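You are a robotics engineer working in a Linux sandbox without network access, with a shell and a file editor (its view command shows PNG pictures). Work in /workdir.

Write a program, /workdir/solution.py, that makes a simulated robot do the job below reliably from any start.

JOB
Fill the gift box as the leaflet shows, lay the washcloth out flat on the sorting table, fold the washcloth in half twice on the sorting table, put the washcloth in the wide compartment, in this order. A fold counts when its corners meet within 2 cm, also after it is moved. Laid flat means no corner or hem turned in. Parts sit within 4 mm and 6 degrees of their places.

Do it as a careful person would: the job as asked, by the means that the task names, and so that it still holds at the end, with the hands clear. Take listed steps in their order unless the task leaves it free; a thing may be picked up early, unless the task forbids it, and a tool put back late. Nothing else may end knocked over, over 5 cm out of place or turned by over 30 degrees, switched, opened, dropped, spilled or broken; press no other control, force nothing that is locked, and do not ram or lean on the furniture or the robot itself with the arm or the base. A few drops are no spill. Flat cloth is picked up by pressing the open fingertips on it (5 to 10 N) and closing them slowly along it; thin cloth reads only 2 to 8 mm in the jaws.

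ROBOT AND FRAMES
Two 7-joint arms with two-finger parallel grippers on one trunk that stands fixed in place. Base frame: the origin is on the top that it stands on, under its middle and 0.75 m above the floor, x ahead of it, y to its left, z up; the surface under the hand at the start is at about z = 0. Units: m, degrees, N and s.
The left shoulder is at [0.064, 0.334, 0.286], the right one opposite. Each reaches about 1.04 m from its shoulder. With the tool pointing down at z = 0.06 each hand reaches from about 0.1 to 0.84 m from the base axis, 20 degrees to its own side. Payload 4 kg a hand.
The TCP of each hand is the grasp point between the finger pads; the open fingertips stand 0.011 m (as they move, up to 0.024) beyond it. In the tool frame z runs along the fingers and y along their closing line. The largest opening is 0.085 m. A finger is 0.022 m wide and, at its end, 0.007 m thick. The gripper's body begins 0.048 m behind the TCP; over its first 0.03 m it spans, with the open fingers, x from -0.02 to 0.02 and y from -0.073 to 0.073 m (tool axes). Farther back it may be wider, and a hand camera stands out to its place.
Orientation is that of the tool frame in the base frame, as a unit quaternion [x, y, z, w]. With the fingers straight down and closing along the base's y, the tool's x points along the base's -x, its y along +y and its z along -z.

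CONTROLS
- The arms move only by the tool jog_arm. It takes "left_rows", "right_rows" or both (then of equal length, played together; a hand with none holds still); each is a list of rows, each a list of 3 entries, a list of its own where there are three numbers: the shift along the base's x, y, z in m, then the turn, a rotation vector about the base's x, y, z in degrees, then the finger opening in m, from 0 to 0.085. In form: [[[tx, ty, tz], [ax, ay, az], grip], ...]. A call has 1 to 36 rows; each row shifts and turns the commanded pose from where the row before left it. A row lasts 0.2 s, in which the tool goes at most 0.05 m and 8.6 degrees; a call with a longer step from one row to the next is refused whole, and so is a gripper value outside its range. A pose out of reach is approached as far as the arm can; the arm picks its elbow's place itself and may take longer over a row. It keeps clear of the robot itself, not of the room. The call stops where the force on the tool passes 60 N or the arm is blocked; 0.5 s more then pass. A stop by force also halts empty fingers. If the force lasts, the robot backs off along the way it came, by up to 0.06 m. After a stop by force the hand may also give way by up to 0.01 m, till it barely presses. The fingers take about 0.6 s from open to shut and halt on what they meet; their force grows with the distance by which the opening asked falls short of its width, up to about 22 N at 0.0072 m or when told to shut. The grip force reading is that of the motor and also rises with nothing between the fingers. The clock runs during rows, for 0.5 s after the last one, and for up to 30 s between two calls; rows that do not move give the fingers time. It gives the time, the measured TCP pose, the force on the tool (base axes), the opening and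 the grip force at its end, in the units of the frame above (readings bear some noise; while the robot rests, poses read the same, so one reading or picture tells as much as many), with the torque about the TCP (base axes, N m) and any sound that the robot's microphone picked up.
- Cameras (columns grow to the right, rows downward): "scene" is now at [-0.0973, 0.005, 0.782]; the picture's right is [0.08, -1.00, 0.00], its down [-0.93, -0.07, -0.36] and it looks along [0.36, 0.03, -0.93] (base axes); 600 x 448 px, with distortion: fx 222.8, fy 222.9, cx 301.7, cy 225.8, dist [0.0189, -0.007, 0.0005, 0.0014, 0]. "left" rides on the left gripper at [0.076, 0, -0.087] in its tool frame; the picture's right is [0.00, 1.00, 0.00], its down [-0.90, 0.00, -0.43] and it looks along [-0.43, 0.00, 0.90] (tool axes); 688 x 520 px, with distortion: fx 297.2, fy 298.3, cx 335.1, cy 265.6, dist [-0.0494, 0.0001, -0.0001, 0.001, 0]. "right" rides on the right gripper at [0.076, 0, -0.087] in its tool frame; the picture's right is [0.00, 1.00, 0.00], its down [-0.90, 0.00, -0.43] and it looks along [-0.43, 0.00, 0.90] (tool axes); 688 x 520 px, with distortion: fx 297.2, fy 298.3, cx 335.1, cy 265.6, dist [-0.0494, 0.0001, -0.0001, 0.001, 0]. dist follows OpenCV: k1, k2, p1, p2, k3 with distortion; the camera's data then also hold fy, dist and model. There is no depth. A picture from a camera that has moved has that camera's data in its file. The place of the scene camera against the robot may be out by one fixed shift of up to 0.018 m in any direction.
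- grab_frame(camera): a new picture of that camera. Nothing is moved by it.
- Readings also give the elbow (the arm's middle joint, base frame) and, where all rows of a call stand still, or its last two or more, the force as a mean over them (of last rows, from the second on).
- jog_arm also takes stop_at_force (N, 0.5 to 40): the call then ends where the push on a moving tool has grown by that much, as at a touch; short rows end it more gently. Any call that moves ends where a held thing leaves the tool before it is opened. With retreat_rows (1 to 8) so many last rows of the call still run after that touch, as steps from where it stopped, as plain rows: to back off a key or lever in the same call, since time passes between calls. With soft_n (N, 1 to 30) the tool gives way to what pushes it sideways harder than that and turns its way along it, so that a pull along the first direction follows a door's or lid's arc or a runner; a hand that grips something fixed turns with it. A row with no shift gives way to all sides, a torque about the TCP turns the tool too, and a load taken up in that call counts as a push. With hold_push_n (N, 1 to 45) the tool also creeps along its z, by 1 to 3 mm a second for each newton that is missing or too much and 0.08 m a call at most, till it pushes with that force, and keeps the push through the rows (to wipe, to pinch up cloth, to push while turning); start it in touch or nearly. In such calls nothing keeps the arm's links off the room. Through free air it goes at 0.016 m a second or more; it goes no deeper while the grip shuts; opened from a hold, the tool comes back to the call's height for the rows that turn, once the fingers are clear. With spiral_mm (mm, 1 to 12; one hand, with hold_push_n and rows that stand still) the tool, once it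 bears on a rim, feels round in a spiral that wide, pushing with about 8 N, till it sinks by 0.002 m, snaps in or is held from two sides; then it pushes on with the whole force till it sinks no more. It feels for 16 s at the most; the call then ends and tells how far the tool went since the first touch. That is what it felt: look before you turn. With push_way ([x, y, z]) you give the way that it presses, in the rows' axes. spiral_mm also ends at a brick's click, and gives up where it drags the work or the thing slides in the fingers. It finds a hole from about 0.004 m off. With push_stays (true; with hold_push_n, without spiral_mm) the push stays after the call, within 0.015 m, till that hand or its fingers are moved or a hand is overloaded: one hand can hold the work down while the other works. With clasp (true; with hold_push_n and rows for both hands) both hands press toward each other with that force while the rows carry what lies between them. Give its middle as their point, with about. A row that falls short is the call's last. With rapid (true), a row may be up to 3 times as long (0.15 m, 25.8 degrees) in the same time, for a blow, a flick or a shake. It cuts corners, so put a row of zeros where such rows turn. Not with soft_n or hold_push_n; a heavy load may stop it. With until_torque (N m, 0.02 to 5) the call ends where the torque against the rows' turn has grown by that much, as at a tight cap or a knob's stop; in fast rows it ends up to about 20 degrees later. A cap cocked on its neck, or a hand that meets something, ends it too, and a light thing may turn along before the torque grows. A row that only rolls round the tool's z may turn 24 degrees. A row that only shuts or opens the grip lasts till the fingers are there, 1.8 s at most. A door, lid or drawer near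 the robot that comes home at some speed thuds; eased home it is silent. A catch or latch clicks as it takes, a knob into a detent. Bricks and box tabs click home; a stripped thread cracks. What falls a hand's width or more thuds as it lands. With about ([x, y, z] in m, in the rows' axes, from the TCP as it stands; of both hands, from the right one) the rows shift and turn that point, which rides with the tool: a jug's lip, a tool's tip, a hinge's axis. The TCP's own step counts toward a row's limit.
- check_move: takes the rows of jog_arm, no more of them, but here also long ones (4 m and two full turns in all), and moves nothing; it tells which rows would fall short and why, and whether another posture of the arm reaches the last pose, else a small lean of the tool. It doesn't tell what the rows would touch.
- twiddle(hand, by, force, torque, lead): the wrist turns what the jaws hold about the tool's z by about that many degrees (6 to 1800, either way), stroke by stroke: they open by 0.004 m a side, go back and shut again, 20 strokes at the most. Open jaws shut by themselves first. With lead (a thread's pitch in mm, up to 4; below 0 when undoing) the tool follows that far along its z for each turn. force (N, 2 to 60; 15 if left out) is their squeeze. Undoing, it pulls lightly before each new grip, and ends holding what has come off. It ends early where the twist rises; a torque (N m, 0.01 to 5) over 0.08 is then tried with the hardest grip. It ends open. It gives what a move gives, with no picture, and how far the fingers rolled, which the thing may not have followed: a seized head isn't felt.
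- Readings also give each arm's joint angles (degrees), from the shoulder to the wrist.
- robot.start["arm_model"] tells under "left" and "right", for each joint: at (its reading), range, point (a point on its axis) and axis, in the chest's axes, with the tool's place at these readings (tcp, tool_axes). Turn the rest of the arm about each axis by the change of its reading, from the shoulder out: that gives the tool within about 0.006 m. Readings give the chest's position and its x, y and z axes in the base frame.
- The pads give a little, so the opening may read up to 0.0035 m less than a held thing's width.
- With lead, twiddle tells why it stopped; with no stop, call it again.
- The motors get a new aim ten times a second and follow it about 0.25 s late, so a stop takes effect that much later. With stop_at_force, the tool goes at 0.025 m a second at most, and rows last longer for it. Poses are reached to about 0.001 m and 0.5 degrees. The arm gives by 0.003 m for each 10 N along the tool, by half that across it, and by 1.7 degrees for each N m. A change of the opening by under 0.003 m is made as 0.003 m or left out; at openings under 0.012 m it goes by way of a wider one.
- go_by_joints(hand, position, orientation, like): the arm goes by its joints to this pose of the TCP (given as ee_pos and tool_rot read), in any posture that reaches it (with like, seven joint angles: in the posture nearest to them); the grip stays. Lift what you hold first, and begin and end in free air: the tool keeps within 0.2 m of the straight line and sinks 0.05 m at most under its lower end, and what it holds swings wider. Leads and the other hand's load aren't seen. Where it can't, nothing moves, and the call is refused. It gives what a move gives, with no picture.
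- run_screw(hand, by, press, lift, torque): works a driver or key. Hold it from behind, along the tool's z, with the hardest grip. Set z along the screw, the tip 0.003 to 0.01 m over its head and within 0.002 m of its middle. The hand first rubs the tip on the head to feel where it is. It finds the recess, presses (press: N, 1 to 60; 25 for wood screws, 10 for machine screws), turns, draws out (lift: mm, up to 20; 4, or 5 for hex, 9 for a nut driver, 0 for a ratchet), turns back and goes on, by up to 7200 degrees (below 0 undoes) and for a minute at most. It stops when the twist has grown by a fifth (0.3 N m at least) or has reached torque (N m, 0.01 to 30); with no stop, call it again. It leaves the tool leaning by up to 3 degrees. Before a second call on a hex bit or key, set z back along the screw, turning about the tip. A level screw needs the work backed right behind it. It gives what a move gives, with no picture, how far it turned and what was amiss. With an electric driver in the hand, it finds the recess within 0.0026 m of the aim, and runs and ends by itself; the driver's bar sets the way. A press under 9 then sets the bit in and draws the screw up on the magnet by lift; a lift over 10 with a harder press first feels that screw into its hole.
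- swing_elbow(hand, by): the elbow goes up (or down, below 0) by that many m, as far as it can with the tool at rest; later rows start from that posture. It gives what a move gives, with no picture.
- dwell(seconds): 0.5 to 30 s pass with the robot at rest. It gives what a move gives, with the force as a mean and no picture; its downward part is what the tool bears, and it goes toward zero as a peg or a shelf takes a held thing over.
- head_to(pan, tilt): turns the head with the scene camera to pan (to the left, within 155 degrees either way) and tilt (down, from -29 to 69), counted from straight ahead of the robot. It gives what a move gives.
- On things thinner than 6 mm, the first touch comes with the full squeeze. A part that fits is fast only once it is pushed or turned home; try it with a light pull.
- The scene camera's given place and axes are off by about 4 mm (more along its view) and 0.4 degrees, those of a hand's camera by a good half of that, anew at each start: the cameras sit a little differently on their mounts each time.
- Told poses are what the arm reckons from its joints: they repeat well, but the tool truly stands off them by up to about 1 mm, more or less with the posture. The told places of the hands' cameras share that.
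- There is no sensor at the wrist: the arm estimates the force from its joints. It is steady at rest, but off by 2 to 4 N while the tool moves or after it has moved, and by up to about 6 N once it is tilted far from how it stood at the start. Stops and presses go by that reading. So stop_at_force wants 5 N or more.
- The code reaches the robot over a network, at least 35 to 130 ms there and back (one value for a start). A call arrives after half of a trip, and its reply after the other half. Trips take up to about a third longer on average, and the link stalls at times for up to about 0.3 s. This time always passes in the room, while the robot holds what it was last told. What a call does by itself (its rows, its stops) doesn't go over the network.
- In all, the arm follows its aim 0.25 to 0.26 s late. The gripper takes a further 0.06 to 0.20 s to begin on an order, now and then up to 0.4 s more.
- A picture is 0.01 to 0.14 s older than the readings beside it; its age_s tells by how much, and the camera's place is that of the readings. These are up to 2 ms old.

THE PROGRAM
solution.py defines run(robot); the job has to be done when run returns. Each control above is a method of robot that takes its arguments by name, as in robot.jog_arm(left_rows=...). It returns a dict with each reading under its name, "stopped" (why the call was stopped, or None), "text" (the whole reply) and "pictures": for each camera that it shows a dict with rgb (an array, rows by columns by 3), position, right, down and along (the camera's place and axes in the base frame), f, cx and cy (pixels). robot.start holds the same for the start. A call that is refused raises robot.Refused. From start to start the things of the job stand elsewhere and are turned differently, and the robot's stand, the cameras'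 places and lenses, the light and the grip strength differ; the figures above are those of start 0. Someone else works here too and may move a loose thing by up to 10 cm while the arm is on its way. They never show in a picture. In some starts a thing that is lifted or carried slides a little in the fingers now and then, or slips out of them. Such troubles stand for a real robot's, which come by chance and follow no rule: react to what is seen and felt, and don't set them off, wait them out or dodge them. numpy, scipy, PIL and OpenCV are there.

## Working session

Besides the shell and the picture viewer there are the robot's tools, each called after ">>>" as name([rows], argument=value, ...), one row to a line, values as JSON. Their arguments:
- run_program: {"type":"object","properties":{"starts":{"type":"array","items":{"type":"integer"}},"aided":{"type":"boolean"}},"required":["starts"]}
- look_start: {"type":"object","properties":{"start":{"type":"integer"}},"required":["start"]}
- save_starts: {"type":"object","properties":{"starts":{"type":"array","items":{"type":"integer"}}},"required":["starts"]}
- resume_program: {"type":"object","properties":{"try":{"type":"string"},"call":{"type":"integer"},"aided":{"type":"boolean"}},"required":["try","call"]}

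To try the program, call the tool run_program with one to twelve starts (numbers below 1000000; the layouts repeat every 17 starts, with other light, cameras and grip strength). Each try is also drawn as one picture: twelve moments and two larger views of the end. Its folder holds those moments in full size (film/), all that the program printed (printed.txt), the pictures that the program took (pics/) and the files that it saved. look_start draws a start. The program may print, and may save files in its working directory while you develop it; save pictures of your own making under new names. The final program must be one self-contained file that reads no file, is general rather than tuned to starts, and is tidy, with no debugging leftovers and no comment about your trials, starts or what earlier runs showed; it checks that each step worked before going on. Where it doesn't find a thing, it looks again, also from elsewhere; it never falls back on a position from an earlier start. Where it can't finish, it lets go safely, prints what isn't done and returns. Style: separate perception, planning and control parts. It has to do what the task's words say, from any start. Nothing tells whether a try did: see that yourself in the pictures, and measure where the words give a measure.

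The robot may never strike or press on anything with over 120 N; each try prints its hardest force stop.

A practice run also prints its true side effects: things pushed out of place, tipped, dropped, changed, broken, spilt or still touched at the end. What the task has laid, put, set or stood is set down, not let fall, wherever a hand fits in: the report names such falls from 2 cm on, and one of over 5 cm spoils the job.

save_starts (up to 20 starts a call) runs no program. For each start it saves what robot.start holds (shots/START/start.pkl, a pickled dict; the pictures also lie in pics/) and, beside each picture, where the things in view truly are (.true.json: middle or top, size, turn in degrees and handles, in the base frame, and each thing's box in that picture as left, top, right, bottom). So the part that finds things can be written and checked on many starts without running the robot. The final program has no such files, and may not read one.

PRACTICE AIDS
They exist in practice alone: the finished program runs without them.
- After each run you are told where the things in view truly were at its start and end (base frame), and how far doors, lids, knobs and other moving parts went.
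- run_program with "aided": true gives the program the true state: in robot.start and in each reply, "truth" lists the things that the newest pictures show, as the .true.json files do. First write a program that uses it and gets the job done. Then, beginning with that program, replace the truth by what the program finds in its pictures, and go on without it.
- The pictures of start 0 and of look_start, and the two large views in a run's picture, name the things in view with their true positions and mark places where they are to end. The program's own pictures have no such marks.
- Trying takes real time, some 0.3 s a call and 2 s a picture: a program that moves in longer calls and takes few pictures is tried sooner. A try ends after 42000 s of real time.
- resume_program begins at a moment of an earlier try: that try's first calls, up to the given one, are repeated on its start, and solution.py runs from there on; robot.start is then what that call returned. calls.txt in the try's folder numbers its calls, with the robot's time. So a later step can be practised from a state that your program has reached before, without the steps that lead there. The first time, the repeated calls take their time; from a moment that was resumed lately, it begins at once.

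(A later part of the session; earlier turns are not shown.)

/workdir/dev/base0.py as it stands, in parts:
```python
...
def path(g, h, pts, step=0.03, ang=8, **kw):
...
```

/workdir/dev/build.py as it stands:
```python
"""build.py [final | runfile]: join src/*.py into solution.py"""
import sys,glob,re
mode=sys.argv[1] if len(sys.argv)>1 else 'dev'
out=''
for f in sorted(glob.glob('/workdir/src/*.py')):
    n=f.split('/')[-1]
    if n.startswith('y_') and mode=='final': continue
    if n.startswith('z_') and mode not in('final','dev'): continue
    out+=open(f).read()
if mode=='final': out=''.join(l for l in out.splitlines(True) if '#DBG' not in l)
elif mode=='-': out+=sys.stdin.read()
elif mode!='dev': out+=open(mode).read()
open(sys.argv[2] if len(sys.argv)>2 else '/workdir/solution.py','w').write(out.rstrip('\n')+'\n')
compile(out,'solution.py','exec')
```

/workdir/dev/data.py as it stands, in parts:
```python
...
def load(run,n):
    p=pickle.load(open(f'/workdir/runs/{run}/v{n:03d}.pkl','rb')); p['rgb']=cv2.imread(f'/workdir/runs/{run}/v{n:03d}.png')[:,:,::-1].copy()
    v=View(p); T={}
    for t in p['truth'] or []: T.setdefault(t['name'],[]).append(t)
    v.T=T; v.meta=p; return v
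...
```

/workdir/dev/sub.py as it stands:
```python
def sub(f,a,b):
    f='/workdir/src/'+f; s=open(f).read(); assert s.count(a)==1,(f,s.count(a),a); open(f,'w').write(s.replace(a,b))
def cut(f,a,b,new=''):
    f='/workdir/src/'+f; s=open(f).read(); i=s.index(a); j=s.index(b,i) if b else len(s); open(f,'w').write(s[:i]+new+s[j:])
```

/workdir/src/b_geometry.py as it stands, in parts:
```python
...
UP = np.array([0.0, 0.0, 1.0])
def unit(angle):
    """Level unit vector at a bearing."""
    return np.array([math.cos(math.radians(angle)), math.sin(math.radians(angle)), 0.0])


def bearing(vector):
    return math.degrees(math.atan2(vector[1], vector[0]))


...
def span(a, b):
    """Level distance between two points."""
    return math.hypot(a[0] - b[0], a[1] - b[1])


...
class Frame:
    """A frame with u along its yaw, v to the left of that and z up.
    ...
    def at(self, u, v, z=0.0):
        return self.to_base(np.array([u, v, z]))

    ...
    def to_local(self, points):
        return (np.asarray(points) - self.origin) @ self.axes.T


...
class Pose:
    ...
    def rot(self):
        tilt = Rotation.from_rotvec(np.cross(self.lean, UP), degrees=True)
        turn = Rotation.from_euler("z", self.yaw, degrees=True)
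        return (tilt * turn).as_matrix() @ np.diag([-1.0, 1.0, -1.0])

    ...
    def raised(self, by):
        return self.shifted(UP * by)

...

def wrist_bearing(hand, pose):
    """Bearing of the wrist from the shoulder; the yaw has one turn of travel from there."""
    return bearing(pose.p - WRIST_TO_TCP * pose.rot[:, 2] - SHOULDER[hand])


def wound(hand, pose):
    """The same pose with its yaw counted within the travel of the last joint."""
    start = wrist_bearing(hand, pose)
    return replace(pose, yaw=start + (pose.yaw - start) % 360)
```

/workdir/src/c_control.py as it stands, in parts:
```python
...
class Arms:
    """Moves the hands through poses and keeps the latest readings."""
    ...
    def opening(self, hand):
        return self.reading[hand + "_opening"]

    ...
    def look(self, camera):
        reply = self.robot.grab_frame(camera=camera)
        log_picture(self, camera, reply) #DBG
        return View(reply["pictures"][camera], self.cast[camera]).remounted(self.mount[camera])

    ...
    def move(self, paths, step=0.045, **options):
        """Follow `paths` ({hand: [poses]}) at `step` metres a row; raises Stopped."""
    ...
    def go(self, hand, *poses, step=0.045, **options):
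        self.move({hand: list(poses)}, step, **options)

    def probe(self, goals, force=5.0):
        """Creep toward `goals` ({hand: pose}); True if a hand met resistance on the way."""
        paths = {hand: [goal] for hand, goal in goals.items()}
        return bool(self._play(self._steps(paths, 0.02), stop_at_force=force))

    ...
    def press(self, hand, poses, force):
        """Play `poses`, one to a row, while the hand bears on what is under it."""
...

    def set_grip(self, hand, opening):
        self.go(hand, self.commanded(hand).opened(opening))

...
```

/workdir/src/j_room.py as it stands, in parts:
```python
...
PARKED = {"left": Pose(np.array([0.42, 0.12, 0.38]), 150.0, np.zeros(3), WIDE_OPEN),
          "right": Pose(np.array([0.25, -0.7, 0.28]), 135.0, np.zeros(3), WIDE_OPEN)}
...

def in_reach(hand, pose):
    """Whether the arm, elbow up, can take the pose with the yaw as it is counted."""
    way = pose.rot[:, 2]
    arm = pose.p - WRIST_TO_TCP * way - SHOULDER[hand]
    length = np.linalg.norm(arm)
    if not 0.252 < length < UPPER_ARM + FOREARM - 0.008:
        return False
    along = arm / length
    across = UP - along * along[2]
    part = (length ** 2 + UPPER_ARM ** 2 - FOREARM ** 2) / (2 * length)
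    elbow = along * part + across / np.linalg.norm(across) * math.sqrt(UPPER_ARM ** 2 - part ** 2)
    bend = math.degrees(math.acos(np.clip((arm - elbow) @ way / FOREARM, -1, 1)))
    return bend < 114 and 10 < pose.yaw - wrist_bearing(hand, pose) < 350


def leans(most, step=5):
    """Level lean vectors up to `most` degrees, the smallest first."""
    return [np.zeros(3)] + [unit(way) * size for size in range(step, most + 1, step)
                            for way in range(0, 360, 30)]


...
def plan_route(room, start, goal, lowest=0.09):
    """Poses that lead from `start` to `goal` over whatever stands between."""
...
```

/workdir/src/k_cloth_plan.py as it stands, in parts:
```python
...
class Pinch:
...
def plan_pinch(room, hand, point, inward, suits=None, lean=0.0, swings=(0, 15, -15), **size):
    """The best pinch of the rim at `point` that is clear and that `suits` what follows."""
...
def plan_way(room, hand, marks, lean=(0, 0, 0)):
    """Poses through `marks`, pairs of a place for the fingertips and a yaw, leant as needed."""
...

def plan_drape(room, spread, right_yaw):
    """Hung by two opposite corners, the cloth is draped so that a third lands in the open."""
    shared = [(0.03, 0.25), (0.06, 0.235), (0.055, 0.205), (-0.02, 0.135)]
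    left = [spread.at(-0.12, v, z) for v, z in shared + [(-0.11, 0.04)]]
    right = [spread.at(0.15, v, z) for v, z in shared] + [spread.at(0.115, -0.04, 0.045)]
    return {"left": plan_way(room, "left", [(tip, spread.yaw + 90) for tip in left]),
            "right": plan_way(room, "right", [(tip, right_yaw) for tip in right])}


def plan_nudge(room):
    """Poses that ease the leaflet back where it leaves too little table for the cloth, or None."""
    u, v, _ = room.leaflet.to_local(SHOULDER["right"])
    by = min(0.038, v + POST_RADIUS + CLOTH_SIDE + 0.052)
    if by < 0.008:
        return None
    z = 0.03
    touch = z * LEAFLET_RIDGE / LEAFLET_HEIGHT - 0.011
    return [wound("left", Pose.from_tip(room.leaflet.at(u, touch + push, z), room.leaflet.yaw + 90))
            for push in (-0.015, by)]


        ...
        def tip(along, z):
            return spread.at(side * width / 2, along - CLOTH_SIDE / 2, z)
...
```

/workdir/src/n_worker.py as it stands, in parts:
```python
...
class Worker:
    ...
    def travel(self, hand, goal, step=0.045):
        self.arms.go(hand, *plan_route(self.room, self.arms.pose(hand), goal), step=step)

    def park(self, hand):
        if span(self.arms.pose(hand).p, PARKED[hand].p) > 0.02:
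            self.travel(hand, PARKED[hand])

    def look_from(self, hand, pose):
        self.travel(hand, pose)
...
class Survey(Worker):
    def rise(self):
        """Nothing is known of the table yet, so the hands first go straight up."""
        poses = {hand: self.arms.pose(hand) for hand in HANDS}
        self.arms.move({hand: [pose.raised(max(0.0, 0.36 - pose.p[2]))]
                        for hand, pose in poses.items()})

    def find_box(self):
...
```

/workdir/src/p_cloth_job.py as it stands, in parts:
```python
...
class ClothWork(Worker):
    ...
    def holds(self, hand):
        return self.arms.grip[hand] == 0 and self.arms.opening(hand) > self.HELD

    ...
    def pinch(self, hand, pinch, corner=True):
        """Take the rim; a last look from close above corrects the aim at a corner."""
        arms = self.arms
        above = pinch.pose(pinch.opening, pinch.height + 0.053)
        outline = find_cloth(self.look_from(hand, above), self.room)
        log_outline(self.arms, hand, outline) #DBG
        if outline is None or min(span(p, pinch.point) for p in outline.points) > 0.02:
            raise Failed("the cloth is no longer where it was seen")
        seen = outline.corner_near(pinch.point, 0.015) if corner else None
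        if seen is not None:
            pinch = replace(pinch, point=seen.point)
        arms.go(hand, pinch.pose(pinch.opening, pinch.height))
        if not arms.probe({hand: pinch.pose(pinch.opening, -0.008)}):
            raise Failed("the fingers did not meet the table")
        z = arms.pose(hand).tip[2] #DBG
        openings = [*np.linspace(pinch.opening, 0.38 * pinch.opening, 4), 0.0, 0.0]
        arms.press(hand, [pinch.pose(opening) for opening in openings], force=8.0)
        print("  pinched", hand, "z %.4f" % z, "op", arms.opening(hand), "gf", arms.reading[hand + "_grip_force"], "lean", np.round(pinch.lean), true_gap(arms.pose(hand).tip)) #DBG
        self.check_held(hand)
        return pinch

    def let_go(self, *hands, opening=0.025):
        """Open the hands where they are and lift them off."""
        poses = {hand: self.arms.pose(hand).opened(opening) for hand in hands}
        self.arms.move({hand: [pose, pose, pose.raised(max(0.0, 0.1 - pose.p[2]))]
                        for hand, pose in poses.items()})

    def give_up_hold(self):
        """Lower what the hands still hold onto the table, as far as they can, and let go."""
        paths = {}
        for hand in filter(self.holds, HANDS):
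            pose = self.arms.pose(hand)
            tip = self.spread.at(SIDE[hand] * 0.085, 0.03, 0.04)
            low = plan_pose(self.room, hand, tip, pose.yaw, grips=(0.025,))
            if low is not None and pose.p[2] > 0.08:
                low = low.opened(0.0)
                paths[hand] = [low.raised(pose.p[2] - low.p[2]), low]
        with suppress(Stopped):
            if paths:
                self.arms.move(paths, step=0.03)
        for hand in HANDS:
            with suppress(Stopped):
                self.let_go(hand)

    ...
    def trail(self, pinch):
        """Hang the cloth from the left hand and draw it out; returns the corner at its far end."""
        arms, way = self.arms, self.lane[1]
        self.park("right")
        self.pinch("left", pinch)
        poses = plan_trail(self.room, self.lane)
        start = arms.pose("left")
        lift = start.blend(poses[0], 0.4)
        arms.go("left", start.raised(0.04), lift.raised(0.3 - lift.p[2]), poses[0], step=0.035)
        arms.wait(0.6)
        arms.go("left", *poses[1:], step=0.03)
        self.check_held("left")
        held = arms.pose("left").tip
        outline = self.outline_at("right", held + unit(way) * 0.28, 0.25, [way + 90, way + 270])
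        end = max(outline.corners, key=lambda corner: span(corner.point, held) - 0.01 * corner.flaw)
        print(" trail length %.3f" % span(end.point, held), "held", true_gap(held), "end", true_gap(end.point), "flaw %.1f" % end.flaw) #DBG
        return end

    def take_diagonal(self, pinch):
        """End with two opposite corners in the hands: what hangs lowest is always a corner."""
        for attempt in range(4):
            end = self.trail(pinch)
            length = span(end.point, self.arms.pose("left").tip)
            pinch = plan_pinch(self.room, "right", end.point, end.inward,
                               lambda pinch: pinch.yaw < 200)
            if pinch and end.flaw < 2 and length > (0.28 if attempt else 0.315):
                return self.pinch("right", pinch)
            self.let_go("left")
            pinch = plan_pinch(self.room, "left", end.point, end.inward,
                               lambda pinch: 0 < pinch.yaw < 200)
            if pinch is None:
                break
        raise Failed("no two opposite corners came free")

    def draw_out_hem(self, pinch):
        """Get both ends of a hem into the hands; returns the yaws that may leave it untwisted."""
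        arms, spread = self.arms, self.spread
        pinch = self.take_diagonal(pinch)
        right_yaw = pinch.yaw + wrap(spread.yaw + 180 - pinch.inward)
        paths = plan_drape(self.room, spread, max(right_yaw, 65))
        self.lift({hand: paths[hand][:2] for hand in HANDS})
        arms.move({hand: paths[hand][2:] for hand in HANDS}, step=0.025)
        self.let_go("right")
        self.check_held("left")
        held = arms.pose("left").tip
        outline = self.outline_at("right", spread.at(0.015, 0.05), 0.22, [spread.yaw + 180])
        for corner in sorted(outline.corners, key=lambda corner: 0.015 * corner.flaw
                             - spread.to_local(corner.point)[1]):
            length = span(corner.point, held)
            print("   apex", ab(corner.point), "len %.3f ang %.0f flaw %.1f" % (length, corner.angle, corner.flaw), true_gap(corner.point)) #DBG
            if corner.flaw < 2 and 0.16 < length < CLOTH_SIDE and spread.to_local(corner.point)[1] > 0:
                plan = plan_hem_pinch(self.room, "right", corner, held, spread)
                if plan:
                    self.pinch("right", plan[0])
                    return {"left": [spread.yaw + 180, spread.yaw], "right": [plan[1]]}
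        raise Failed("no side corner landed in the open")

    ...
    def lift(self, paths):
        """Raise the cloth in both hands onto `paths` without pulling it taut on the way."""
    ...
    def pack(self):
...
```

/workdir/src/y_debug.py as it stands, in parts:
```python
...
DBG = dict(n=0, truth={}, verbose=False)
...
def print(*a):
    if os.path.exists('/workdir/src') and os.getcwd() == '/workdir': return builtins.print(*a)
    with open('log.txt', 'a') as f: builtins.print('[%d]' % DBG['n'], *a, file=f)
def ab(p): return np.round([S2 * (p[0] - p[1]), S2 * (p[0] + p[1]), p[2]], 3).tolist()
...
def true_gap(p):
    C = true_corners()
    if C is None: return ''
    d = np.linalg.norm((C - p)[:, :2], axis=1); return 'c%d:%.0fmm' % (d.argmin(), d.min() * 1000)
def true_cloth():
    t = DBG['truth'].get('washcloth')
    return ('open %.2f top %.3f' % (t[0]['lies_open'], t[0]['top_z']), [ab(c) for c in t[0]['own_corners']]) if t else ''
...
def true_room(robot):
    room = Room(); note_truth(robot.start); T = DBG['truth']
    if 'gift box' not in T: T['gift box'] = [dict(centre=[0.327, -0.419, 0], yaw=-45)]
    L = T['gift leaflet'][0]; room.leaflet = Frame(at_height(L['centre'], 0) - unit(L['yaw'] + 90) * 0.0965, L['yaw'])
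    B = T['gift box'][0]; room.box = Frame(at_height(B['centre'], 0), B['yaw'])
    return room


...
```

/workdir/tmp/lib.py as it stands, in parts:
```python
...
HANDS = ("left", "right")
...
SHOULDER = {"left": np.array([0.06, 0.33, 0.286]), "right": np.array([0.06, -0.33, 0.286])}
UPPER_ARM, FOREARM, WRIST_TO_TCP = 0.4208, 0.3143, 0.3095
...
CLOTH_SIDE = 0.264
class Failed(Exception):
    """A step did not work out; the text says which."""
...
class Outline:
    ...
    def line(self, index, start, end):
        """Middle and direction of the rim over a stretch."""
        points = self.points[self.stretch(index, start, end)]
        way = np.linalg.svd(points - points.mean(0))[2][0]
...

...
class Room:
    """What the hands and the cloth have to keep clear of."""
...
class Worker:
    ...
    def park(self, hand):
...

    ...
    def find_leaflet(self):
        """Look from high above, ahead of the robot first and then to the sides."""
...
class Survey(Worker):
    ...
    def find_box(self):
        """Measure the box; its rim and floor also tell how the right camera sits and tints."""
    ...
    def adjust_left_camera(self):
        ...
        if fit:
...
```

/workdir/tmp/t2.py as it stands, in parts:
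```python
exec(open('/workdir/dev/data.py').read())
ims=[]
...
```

View /workdir/tmp/m1.jpg

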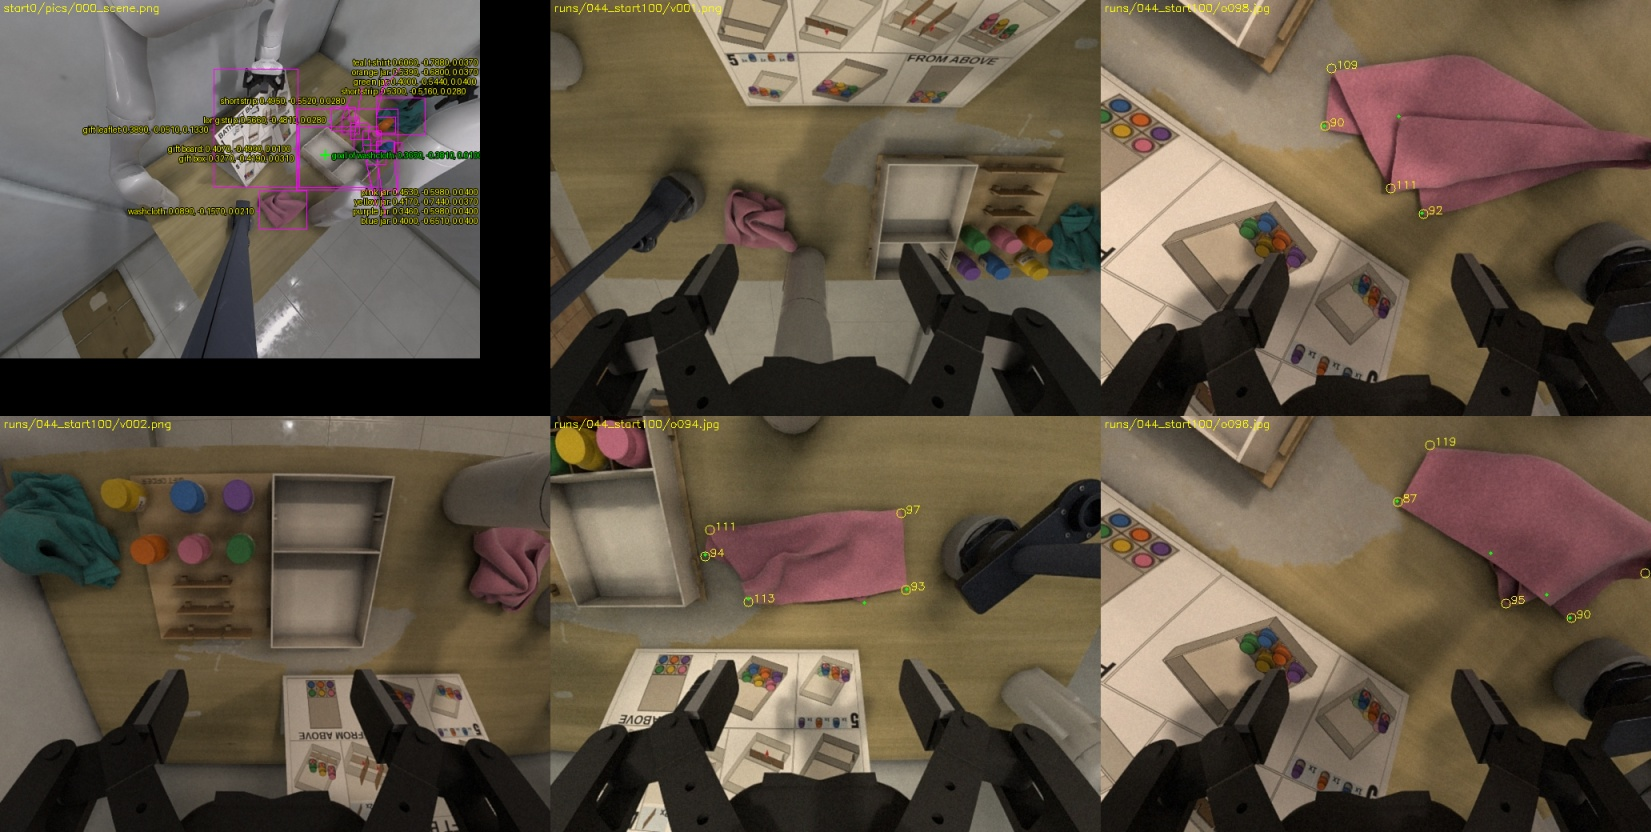

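View /workdir/runs/044_start100/film.png

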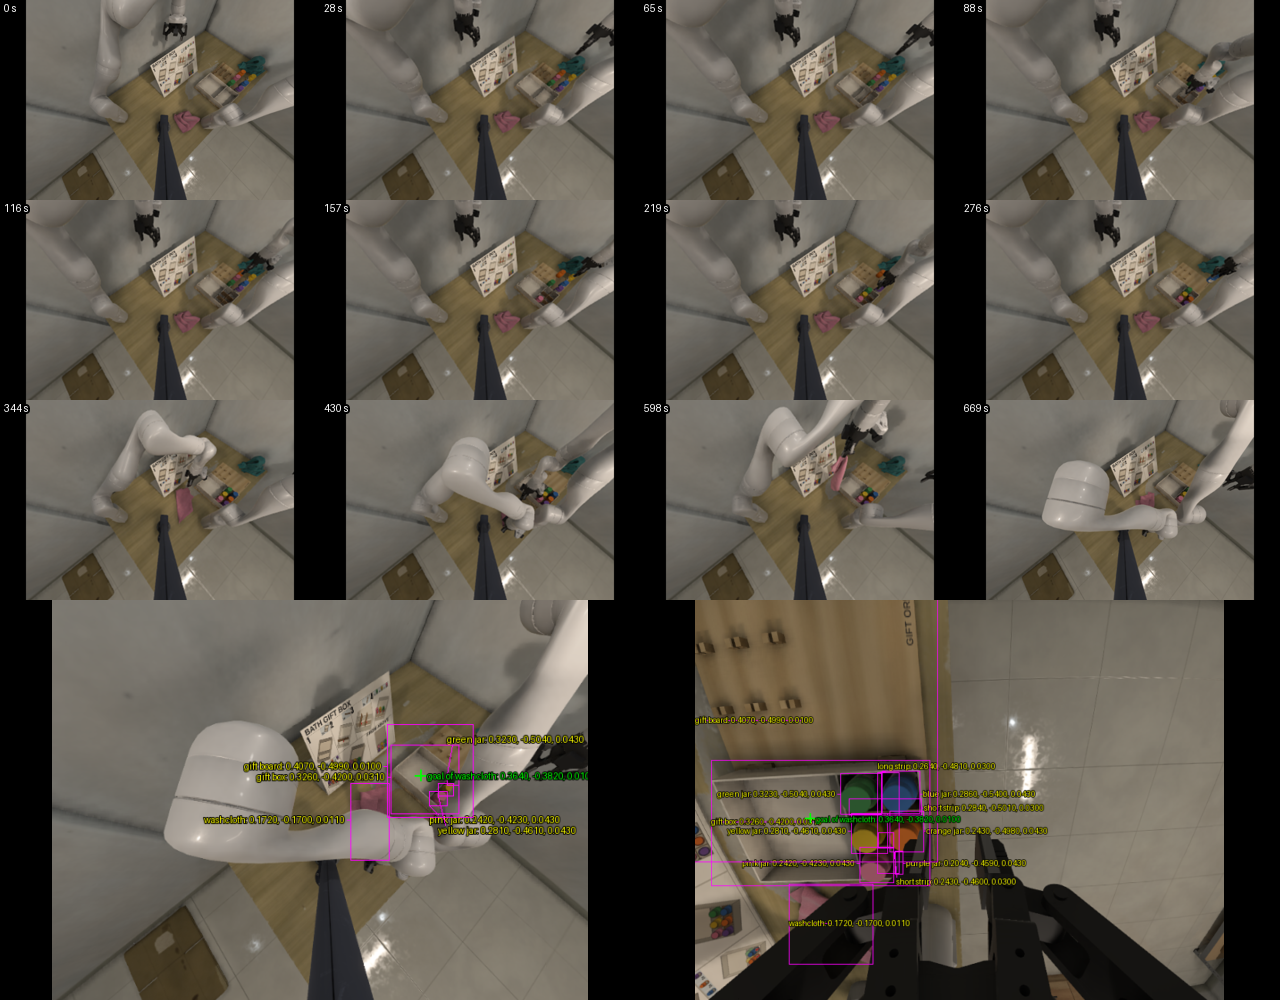

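```bash
cd /workdir; cat > tmp/ed.py <<'EOF'
import sys; sys.path.insert(0,'/workdir/dev')
from sub import *
cut('j_room.py','def in_reach(','def leans(','''def in_reach(hand, pose):
    """Whether the arm, elbow up, can take the pose with the yaw as it is counted."""
    wrist = wrist_of(pose)
    if not 0.252 < math.dist(wrist, SHOULDER[hand]) < UPPER_ARM + FOREARM - 0.008:
        return False
    forearm = (wrist - highest_elbow(hand, pose)) / FOREARM
    bend = math.degrees(math.acos(np.clip(forearm @ pose.rot[:, 2], -1, 1)))
    return bend < 114 and 10 < pose.yaw - wrist_bearing(hand, pose) < 350


''')
cut('b_geometry.py','def wrist_bearing(','def wound(','''def wrist_of(pose):
    return pose.p - WRIST_TO_TCP * pose.rot[:, 2]


def highest_elbow(hand, pose):
    arm = wrist_of(pose) - SHOULDER[hand]
    length = np.linalg.norm(arm)
    along = arm / length
    across = UP - along * along[2]
    part = min(UPPER_ARM, (length ** 2 + UPPER_ARM ** 2 - FOREARM ** 2) / (2 * length))
    return (SHOULDER[hand] + along * part
            + across / np.linalg.norm(across) * math.sqrt(UPPER_ARM ** 2 - part ** 2))


def wrist_bearing(hand, pose):
    """Bearing of the wrist from the shoulder; the yaw has one turn of travel from there."""
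    return bearing(wrist_of(pose) - SHOULDER[hand])


''')
sub('c_control.py','''    def set_grip(self''','''    def raise_elbow(self, hand):
        """The elbow drifts over many moves, which would run the shoulder into its stop."""
        drift = math.dist(self.reading[hand + "_elbow"], highest_elbow(hand, self.pose(hand)))
        if drift > 0.08:
            before = self.reading[hand + "_joint angles"] #DBG
            self.reading = self.robot.swing_elbow(hand=hand, by=0.3)
            print("   elbow", hand, "%.3f -> %.3f" % (drift, math.dist(self.reading[hand + "_elbow"], highest_elbow(hand, self.pose(hand)))), before, self.reading[hand + "_joint angles"], ab(self.pose(hand).p)) #DBG

    def set_grip(self''')
sub('n_worker.py','''        self.arms.go(hand, *plan_route(self.room, self.arms.pose(hand), goal), step=step)
''','''        """An arm that falls short gets a second go with its elbow raised."""
        with suppress(Stopped):
            return self.arms.go(hand, *plan_route(self.room, self.arms.pose(hand), goal), step=step)
        self.arms.raise_elbow(hand)
        self.arms.go(hand, *plan_route(self.room, self.arms.pose(hand), goal), step=step)
''')
sub('n_worker.py','''            self.travel(hand, PARKED[hand])
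''','''            self.travel(hand, PARKED[hand])
            self.arms.raise_elbow(hand)
''')
sub('n_worker.py','''        self.arms.move({hand: [pose.raised(max(0.0, 0.36 - pose.p[2]))]
                        for hand, pose in poses.items()})
''','''        with suppress(Stopped):
            self.arms.move({hand: [pose.raised(max(0.0, 0.36 - pose.p[2]))]
                            for hand, pose in poses.items()})
''')
cut('k_cloth_plan.py','def plan_drape(','def plan_nudge(','''def plan_flank_pinch(room, outline, end, held):
    """A pinch for the right hand beside the trail's end, well off the cloth's diagonal."""
    axis, options = Frame(held, bearing(end.point - held)), []
    for along in (-0.08, -0.065, -0.05, 0.05, 0.065, 0.08):
        point, way = outline.line(end.index, along - 0.012, along + 0.012)
        options.append((abs(axis.to_local(point)[1]), point, bearing(way) + 90))
    for _, point, inward in sorted(options, key=lambda option: -option[0]):
        pinch = plan_pinch(room, "right", point, inward, lambda pinch: 60 < pinch.yaw < 240)
        if pinch:
            return pinch
    return None


def plan_drape(room, spread, right_yaw):
    """Hung between the hands, the cloth is draped so that its lowest corner lands in the open."""
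    shared = [(0.05, 0.31), (0.125, 0.3), (0.125, 0.26), (0.04, 0.2), (-0.025, 0.13)]
    left = [spread.at(-0.115, v, z) for v, z in shared + [(-0.1, 0.04)]]
    right = [spread.at(0.135, v, z) for v, z in shared] + [spread.at(0.115, -0.05, 0.045)]
    return {"left": plan_way(room, "left", [(tip, spread.yaw + 90) for tip in left]),
            "right": plan_way(room, "right", [(tip, right_yaw) for tip in right])}


''')
cut('p_cloth_job.py','        arms.go(hand, pinch.pose(pinch.opening, pinch.height))','    def let_go(','''        for slant in (0, 6):
            pinch = replace(pinch, lean=pinch.lean + unit(pinch.inward) * slant)
            arms.go(hand, pinch.pose(pinch.opening, pinch.height))
            if not arms.probe({hand: pinch.pose(pinch.opening, -0.008)}):
                raise Failed("the fingers did not meet the table")
            z = arms.pose(hand).tip[2] #DBG
            openings = [*np.linspace(pinch.opening, 0.38 * pinch.opening, 4), 0.0, 0.0]
            arms.press(hand, [pinch.pose(opening) for opening in openings], force=8.0)
            print("  pinched", hand, "z %.4f" % z, "op", arms.opening(hand), "gf", arms.reading[hand + "_grip_force"], "lean", np.round(pinch.lean), true_gap(arms.pose(hand).tip)) #DBG
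            if self.holds(hand):
                return pinch
            arms.go(hand, arms.pose(hand).raised(0.015))
        raise Failed("the fingers did not catch the cloth")

''')
sub('p_cloth_job.py','''draw it out; returns the corner at its far end."""''','''draw it out; returns its outline and far end."""''')
sub('p_cloth_job.py','''        return end

''','''        return outline, end

''')
cut('p_cloth_job.py','    def take_diagonal(','        self.let_go("right")','''    def take_corner_and_flank(self, pinch):
        """End with a corner in the left hand and the rim near the opposite one in the right.

        What hangs lowest is always a corner, and from a corner the cloth trails longest.
        """
        for attempt in range(5):
            outline, end = self.trail(pinch)
            held = self.arms.pose("left").tip
            if span(end.point, held) > (0.3 if attempt else 0.33):
                pinch = plan_flank_pinch(self.room, outline, end, held)
                if pinch:
                    return self.pinch("right", pinch, corner=False)
            self.let_go("left")
            pinch = plan_pinch(self.room, "left", end.point, end.inward,
                               lambda pinch: 0 < pinch.yaw < 200)
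            if pinch is None:
                break
        raise Failed("no corner came free")

    def draw_out_hem(self, pinch):
        """Get both ends of a hem into the hands; returns the yaws that may leave it untwisted."""
        arms, spread = self.arms, self.spread
        pinch = self.take_corner_and_flank(pinch)
        paths = plan_drape(self.room, spread, max(pinch.yaw + spread.yaw - self.lane[1], 65))
        self.lift({hand: paths[hand][:2] for hand in HANDS})
        arms.look("left"); print("   hang", true_cloth(), [ab(arms.pose(h).tip) for h in HANDS]) #DBG
        arms.move({hand: paths[hand][2:] for hand in HANDS}, step=0.025)
''')
sub('p_cloth_job.py','0.16 < length < CLOTH_SIDE and','0.18 < length < CLOTH_SIDE + 0.01 and')
EOF
python3 tmp/ed.py
cat > dev/run_cloth.py <<'EOF'


def run(robot):
    arms = Arms(robot); room = true_room(robot); w = ClothWork(arms, room)
    try:
        Survey(arms, room).rise()
        w.pack()
    except Failed as e:
        print('FAILED', e)
    print('end', arms.reading['t'])
EOF
python3 dev/build.py dev/run_cloth.py; sed -n '/def true_room/,/return room/p' src/y_debug.py; python3 - <<'EOF'
import pickle
s=pickle.load(open('/workdir/shots/0/start.pkl','rb')); print([k for k in s])
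EOF
```

```text
def true_room(robot):
    room = Room(); note_truth(robot.start); T = DBG['truth']
    if 'gift box' not in T: T['gift box'] = [dict(centre=[0.327, -0.419, 0], yaw=-45)]
    L = T['gift leaflet'][0]; room.leaflet = Frame(at_height(L['centre'], 0) - unit(L['yaw'] + 90) * 0.0965, L['yaw'])
    B = T['gift box'][0]; room.box = Frame(at_height(B['centre'], 0), B['yaw'])
    return room
['stopped', 'text', 't', 'left_ee_pos', 'left_tool_rot', 'left_ft_force', 'left_ft_torque', 'left_opening', 'left_grip_force', 'left_joint angles', 'left_elbow', 'right_ee_pos', 'right_tool_rot', 'right_ft_force', 'right_ft_torque', 'right_opening', 'right_grip_force', 'right_joint angles', 'right_elbow', 'chest position', 'chest axes', 'head pan, tilt', 'pictures', 'arm_model']
```

```bash
cd /workdir; cat > dev/run_cloth.py <<'EOF'


def run(robot):
    arms, room = Arms(robot), Room()
    survey, w = Survey(arms, room), ClothWork(arms, room)
    try:
        survey.rise()
        survey.find_leaflet()
        survey.park("left")
        survey.find_box()
        survey.park("right")
        survey.adjust_left_camera()
        w.pack()
    except Failed as e:
        print('FAILED', e)
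    except Exception:
        import traceback; print('CRASH', traceback.format_exc())
    print('end', arms.reading['t'])
EOF
python3 dev/build.py dev/run_cloth.py; python3 -c "
import sys; sys.path.insert(0,'/workdir'); import solution"
```

```text
(no output)
```

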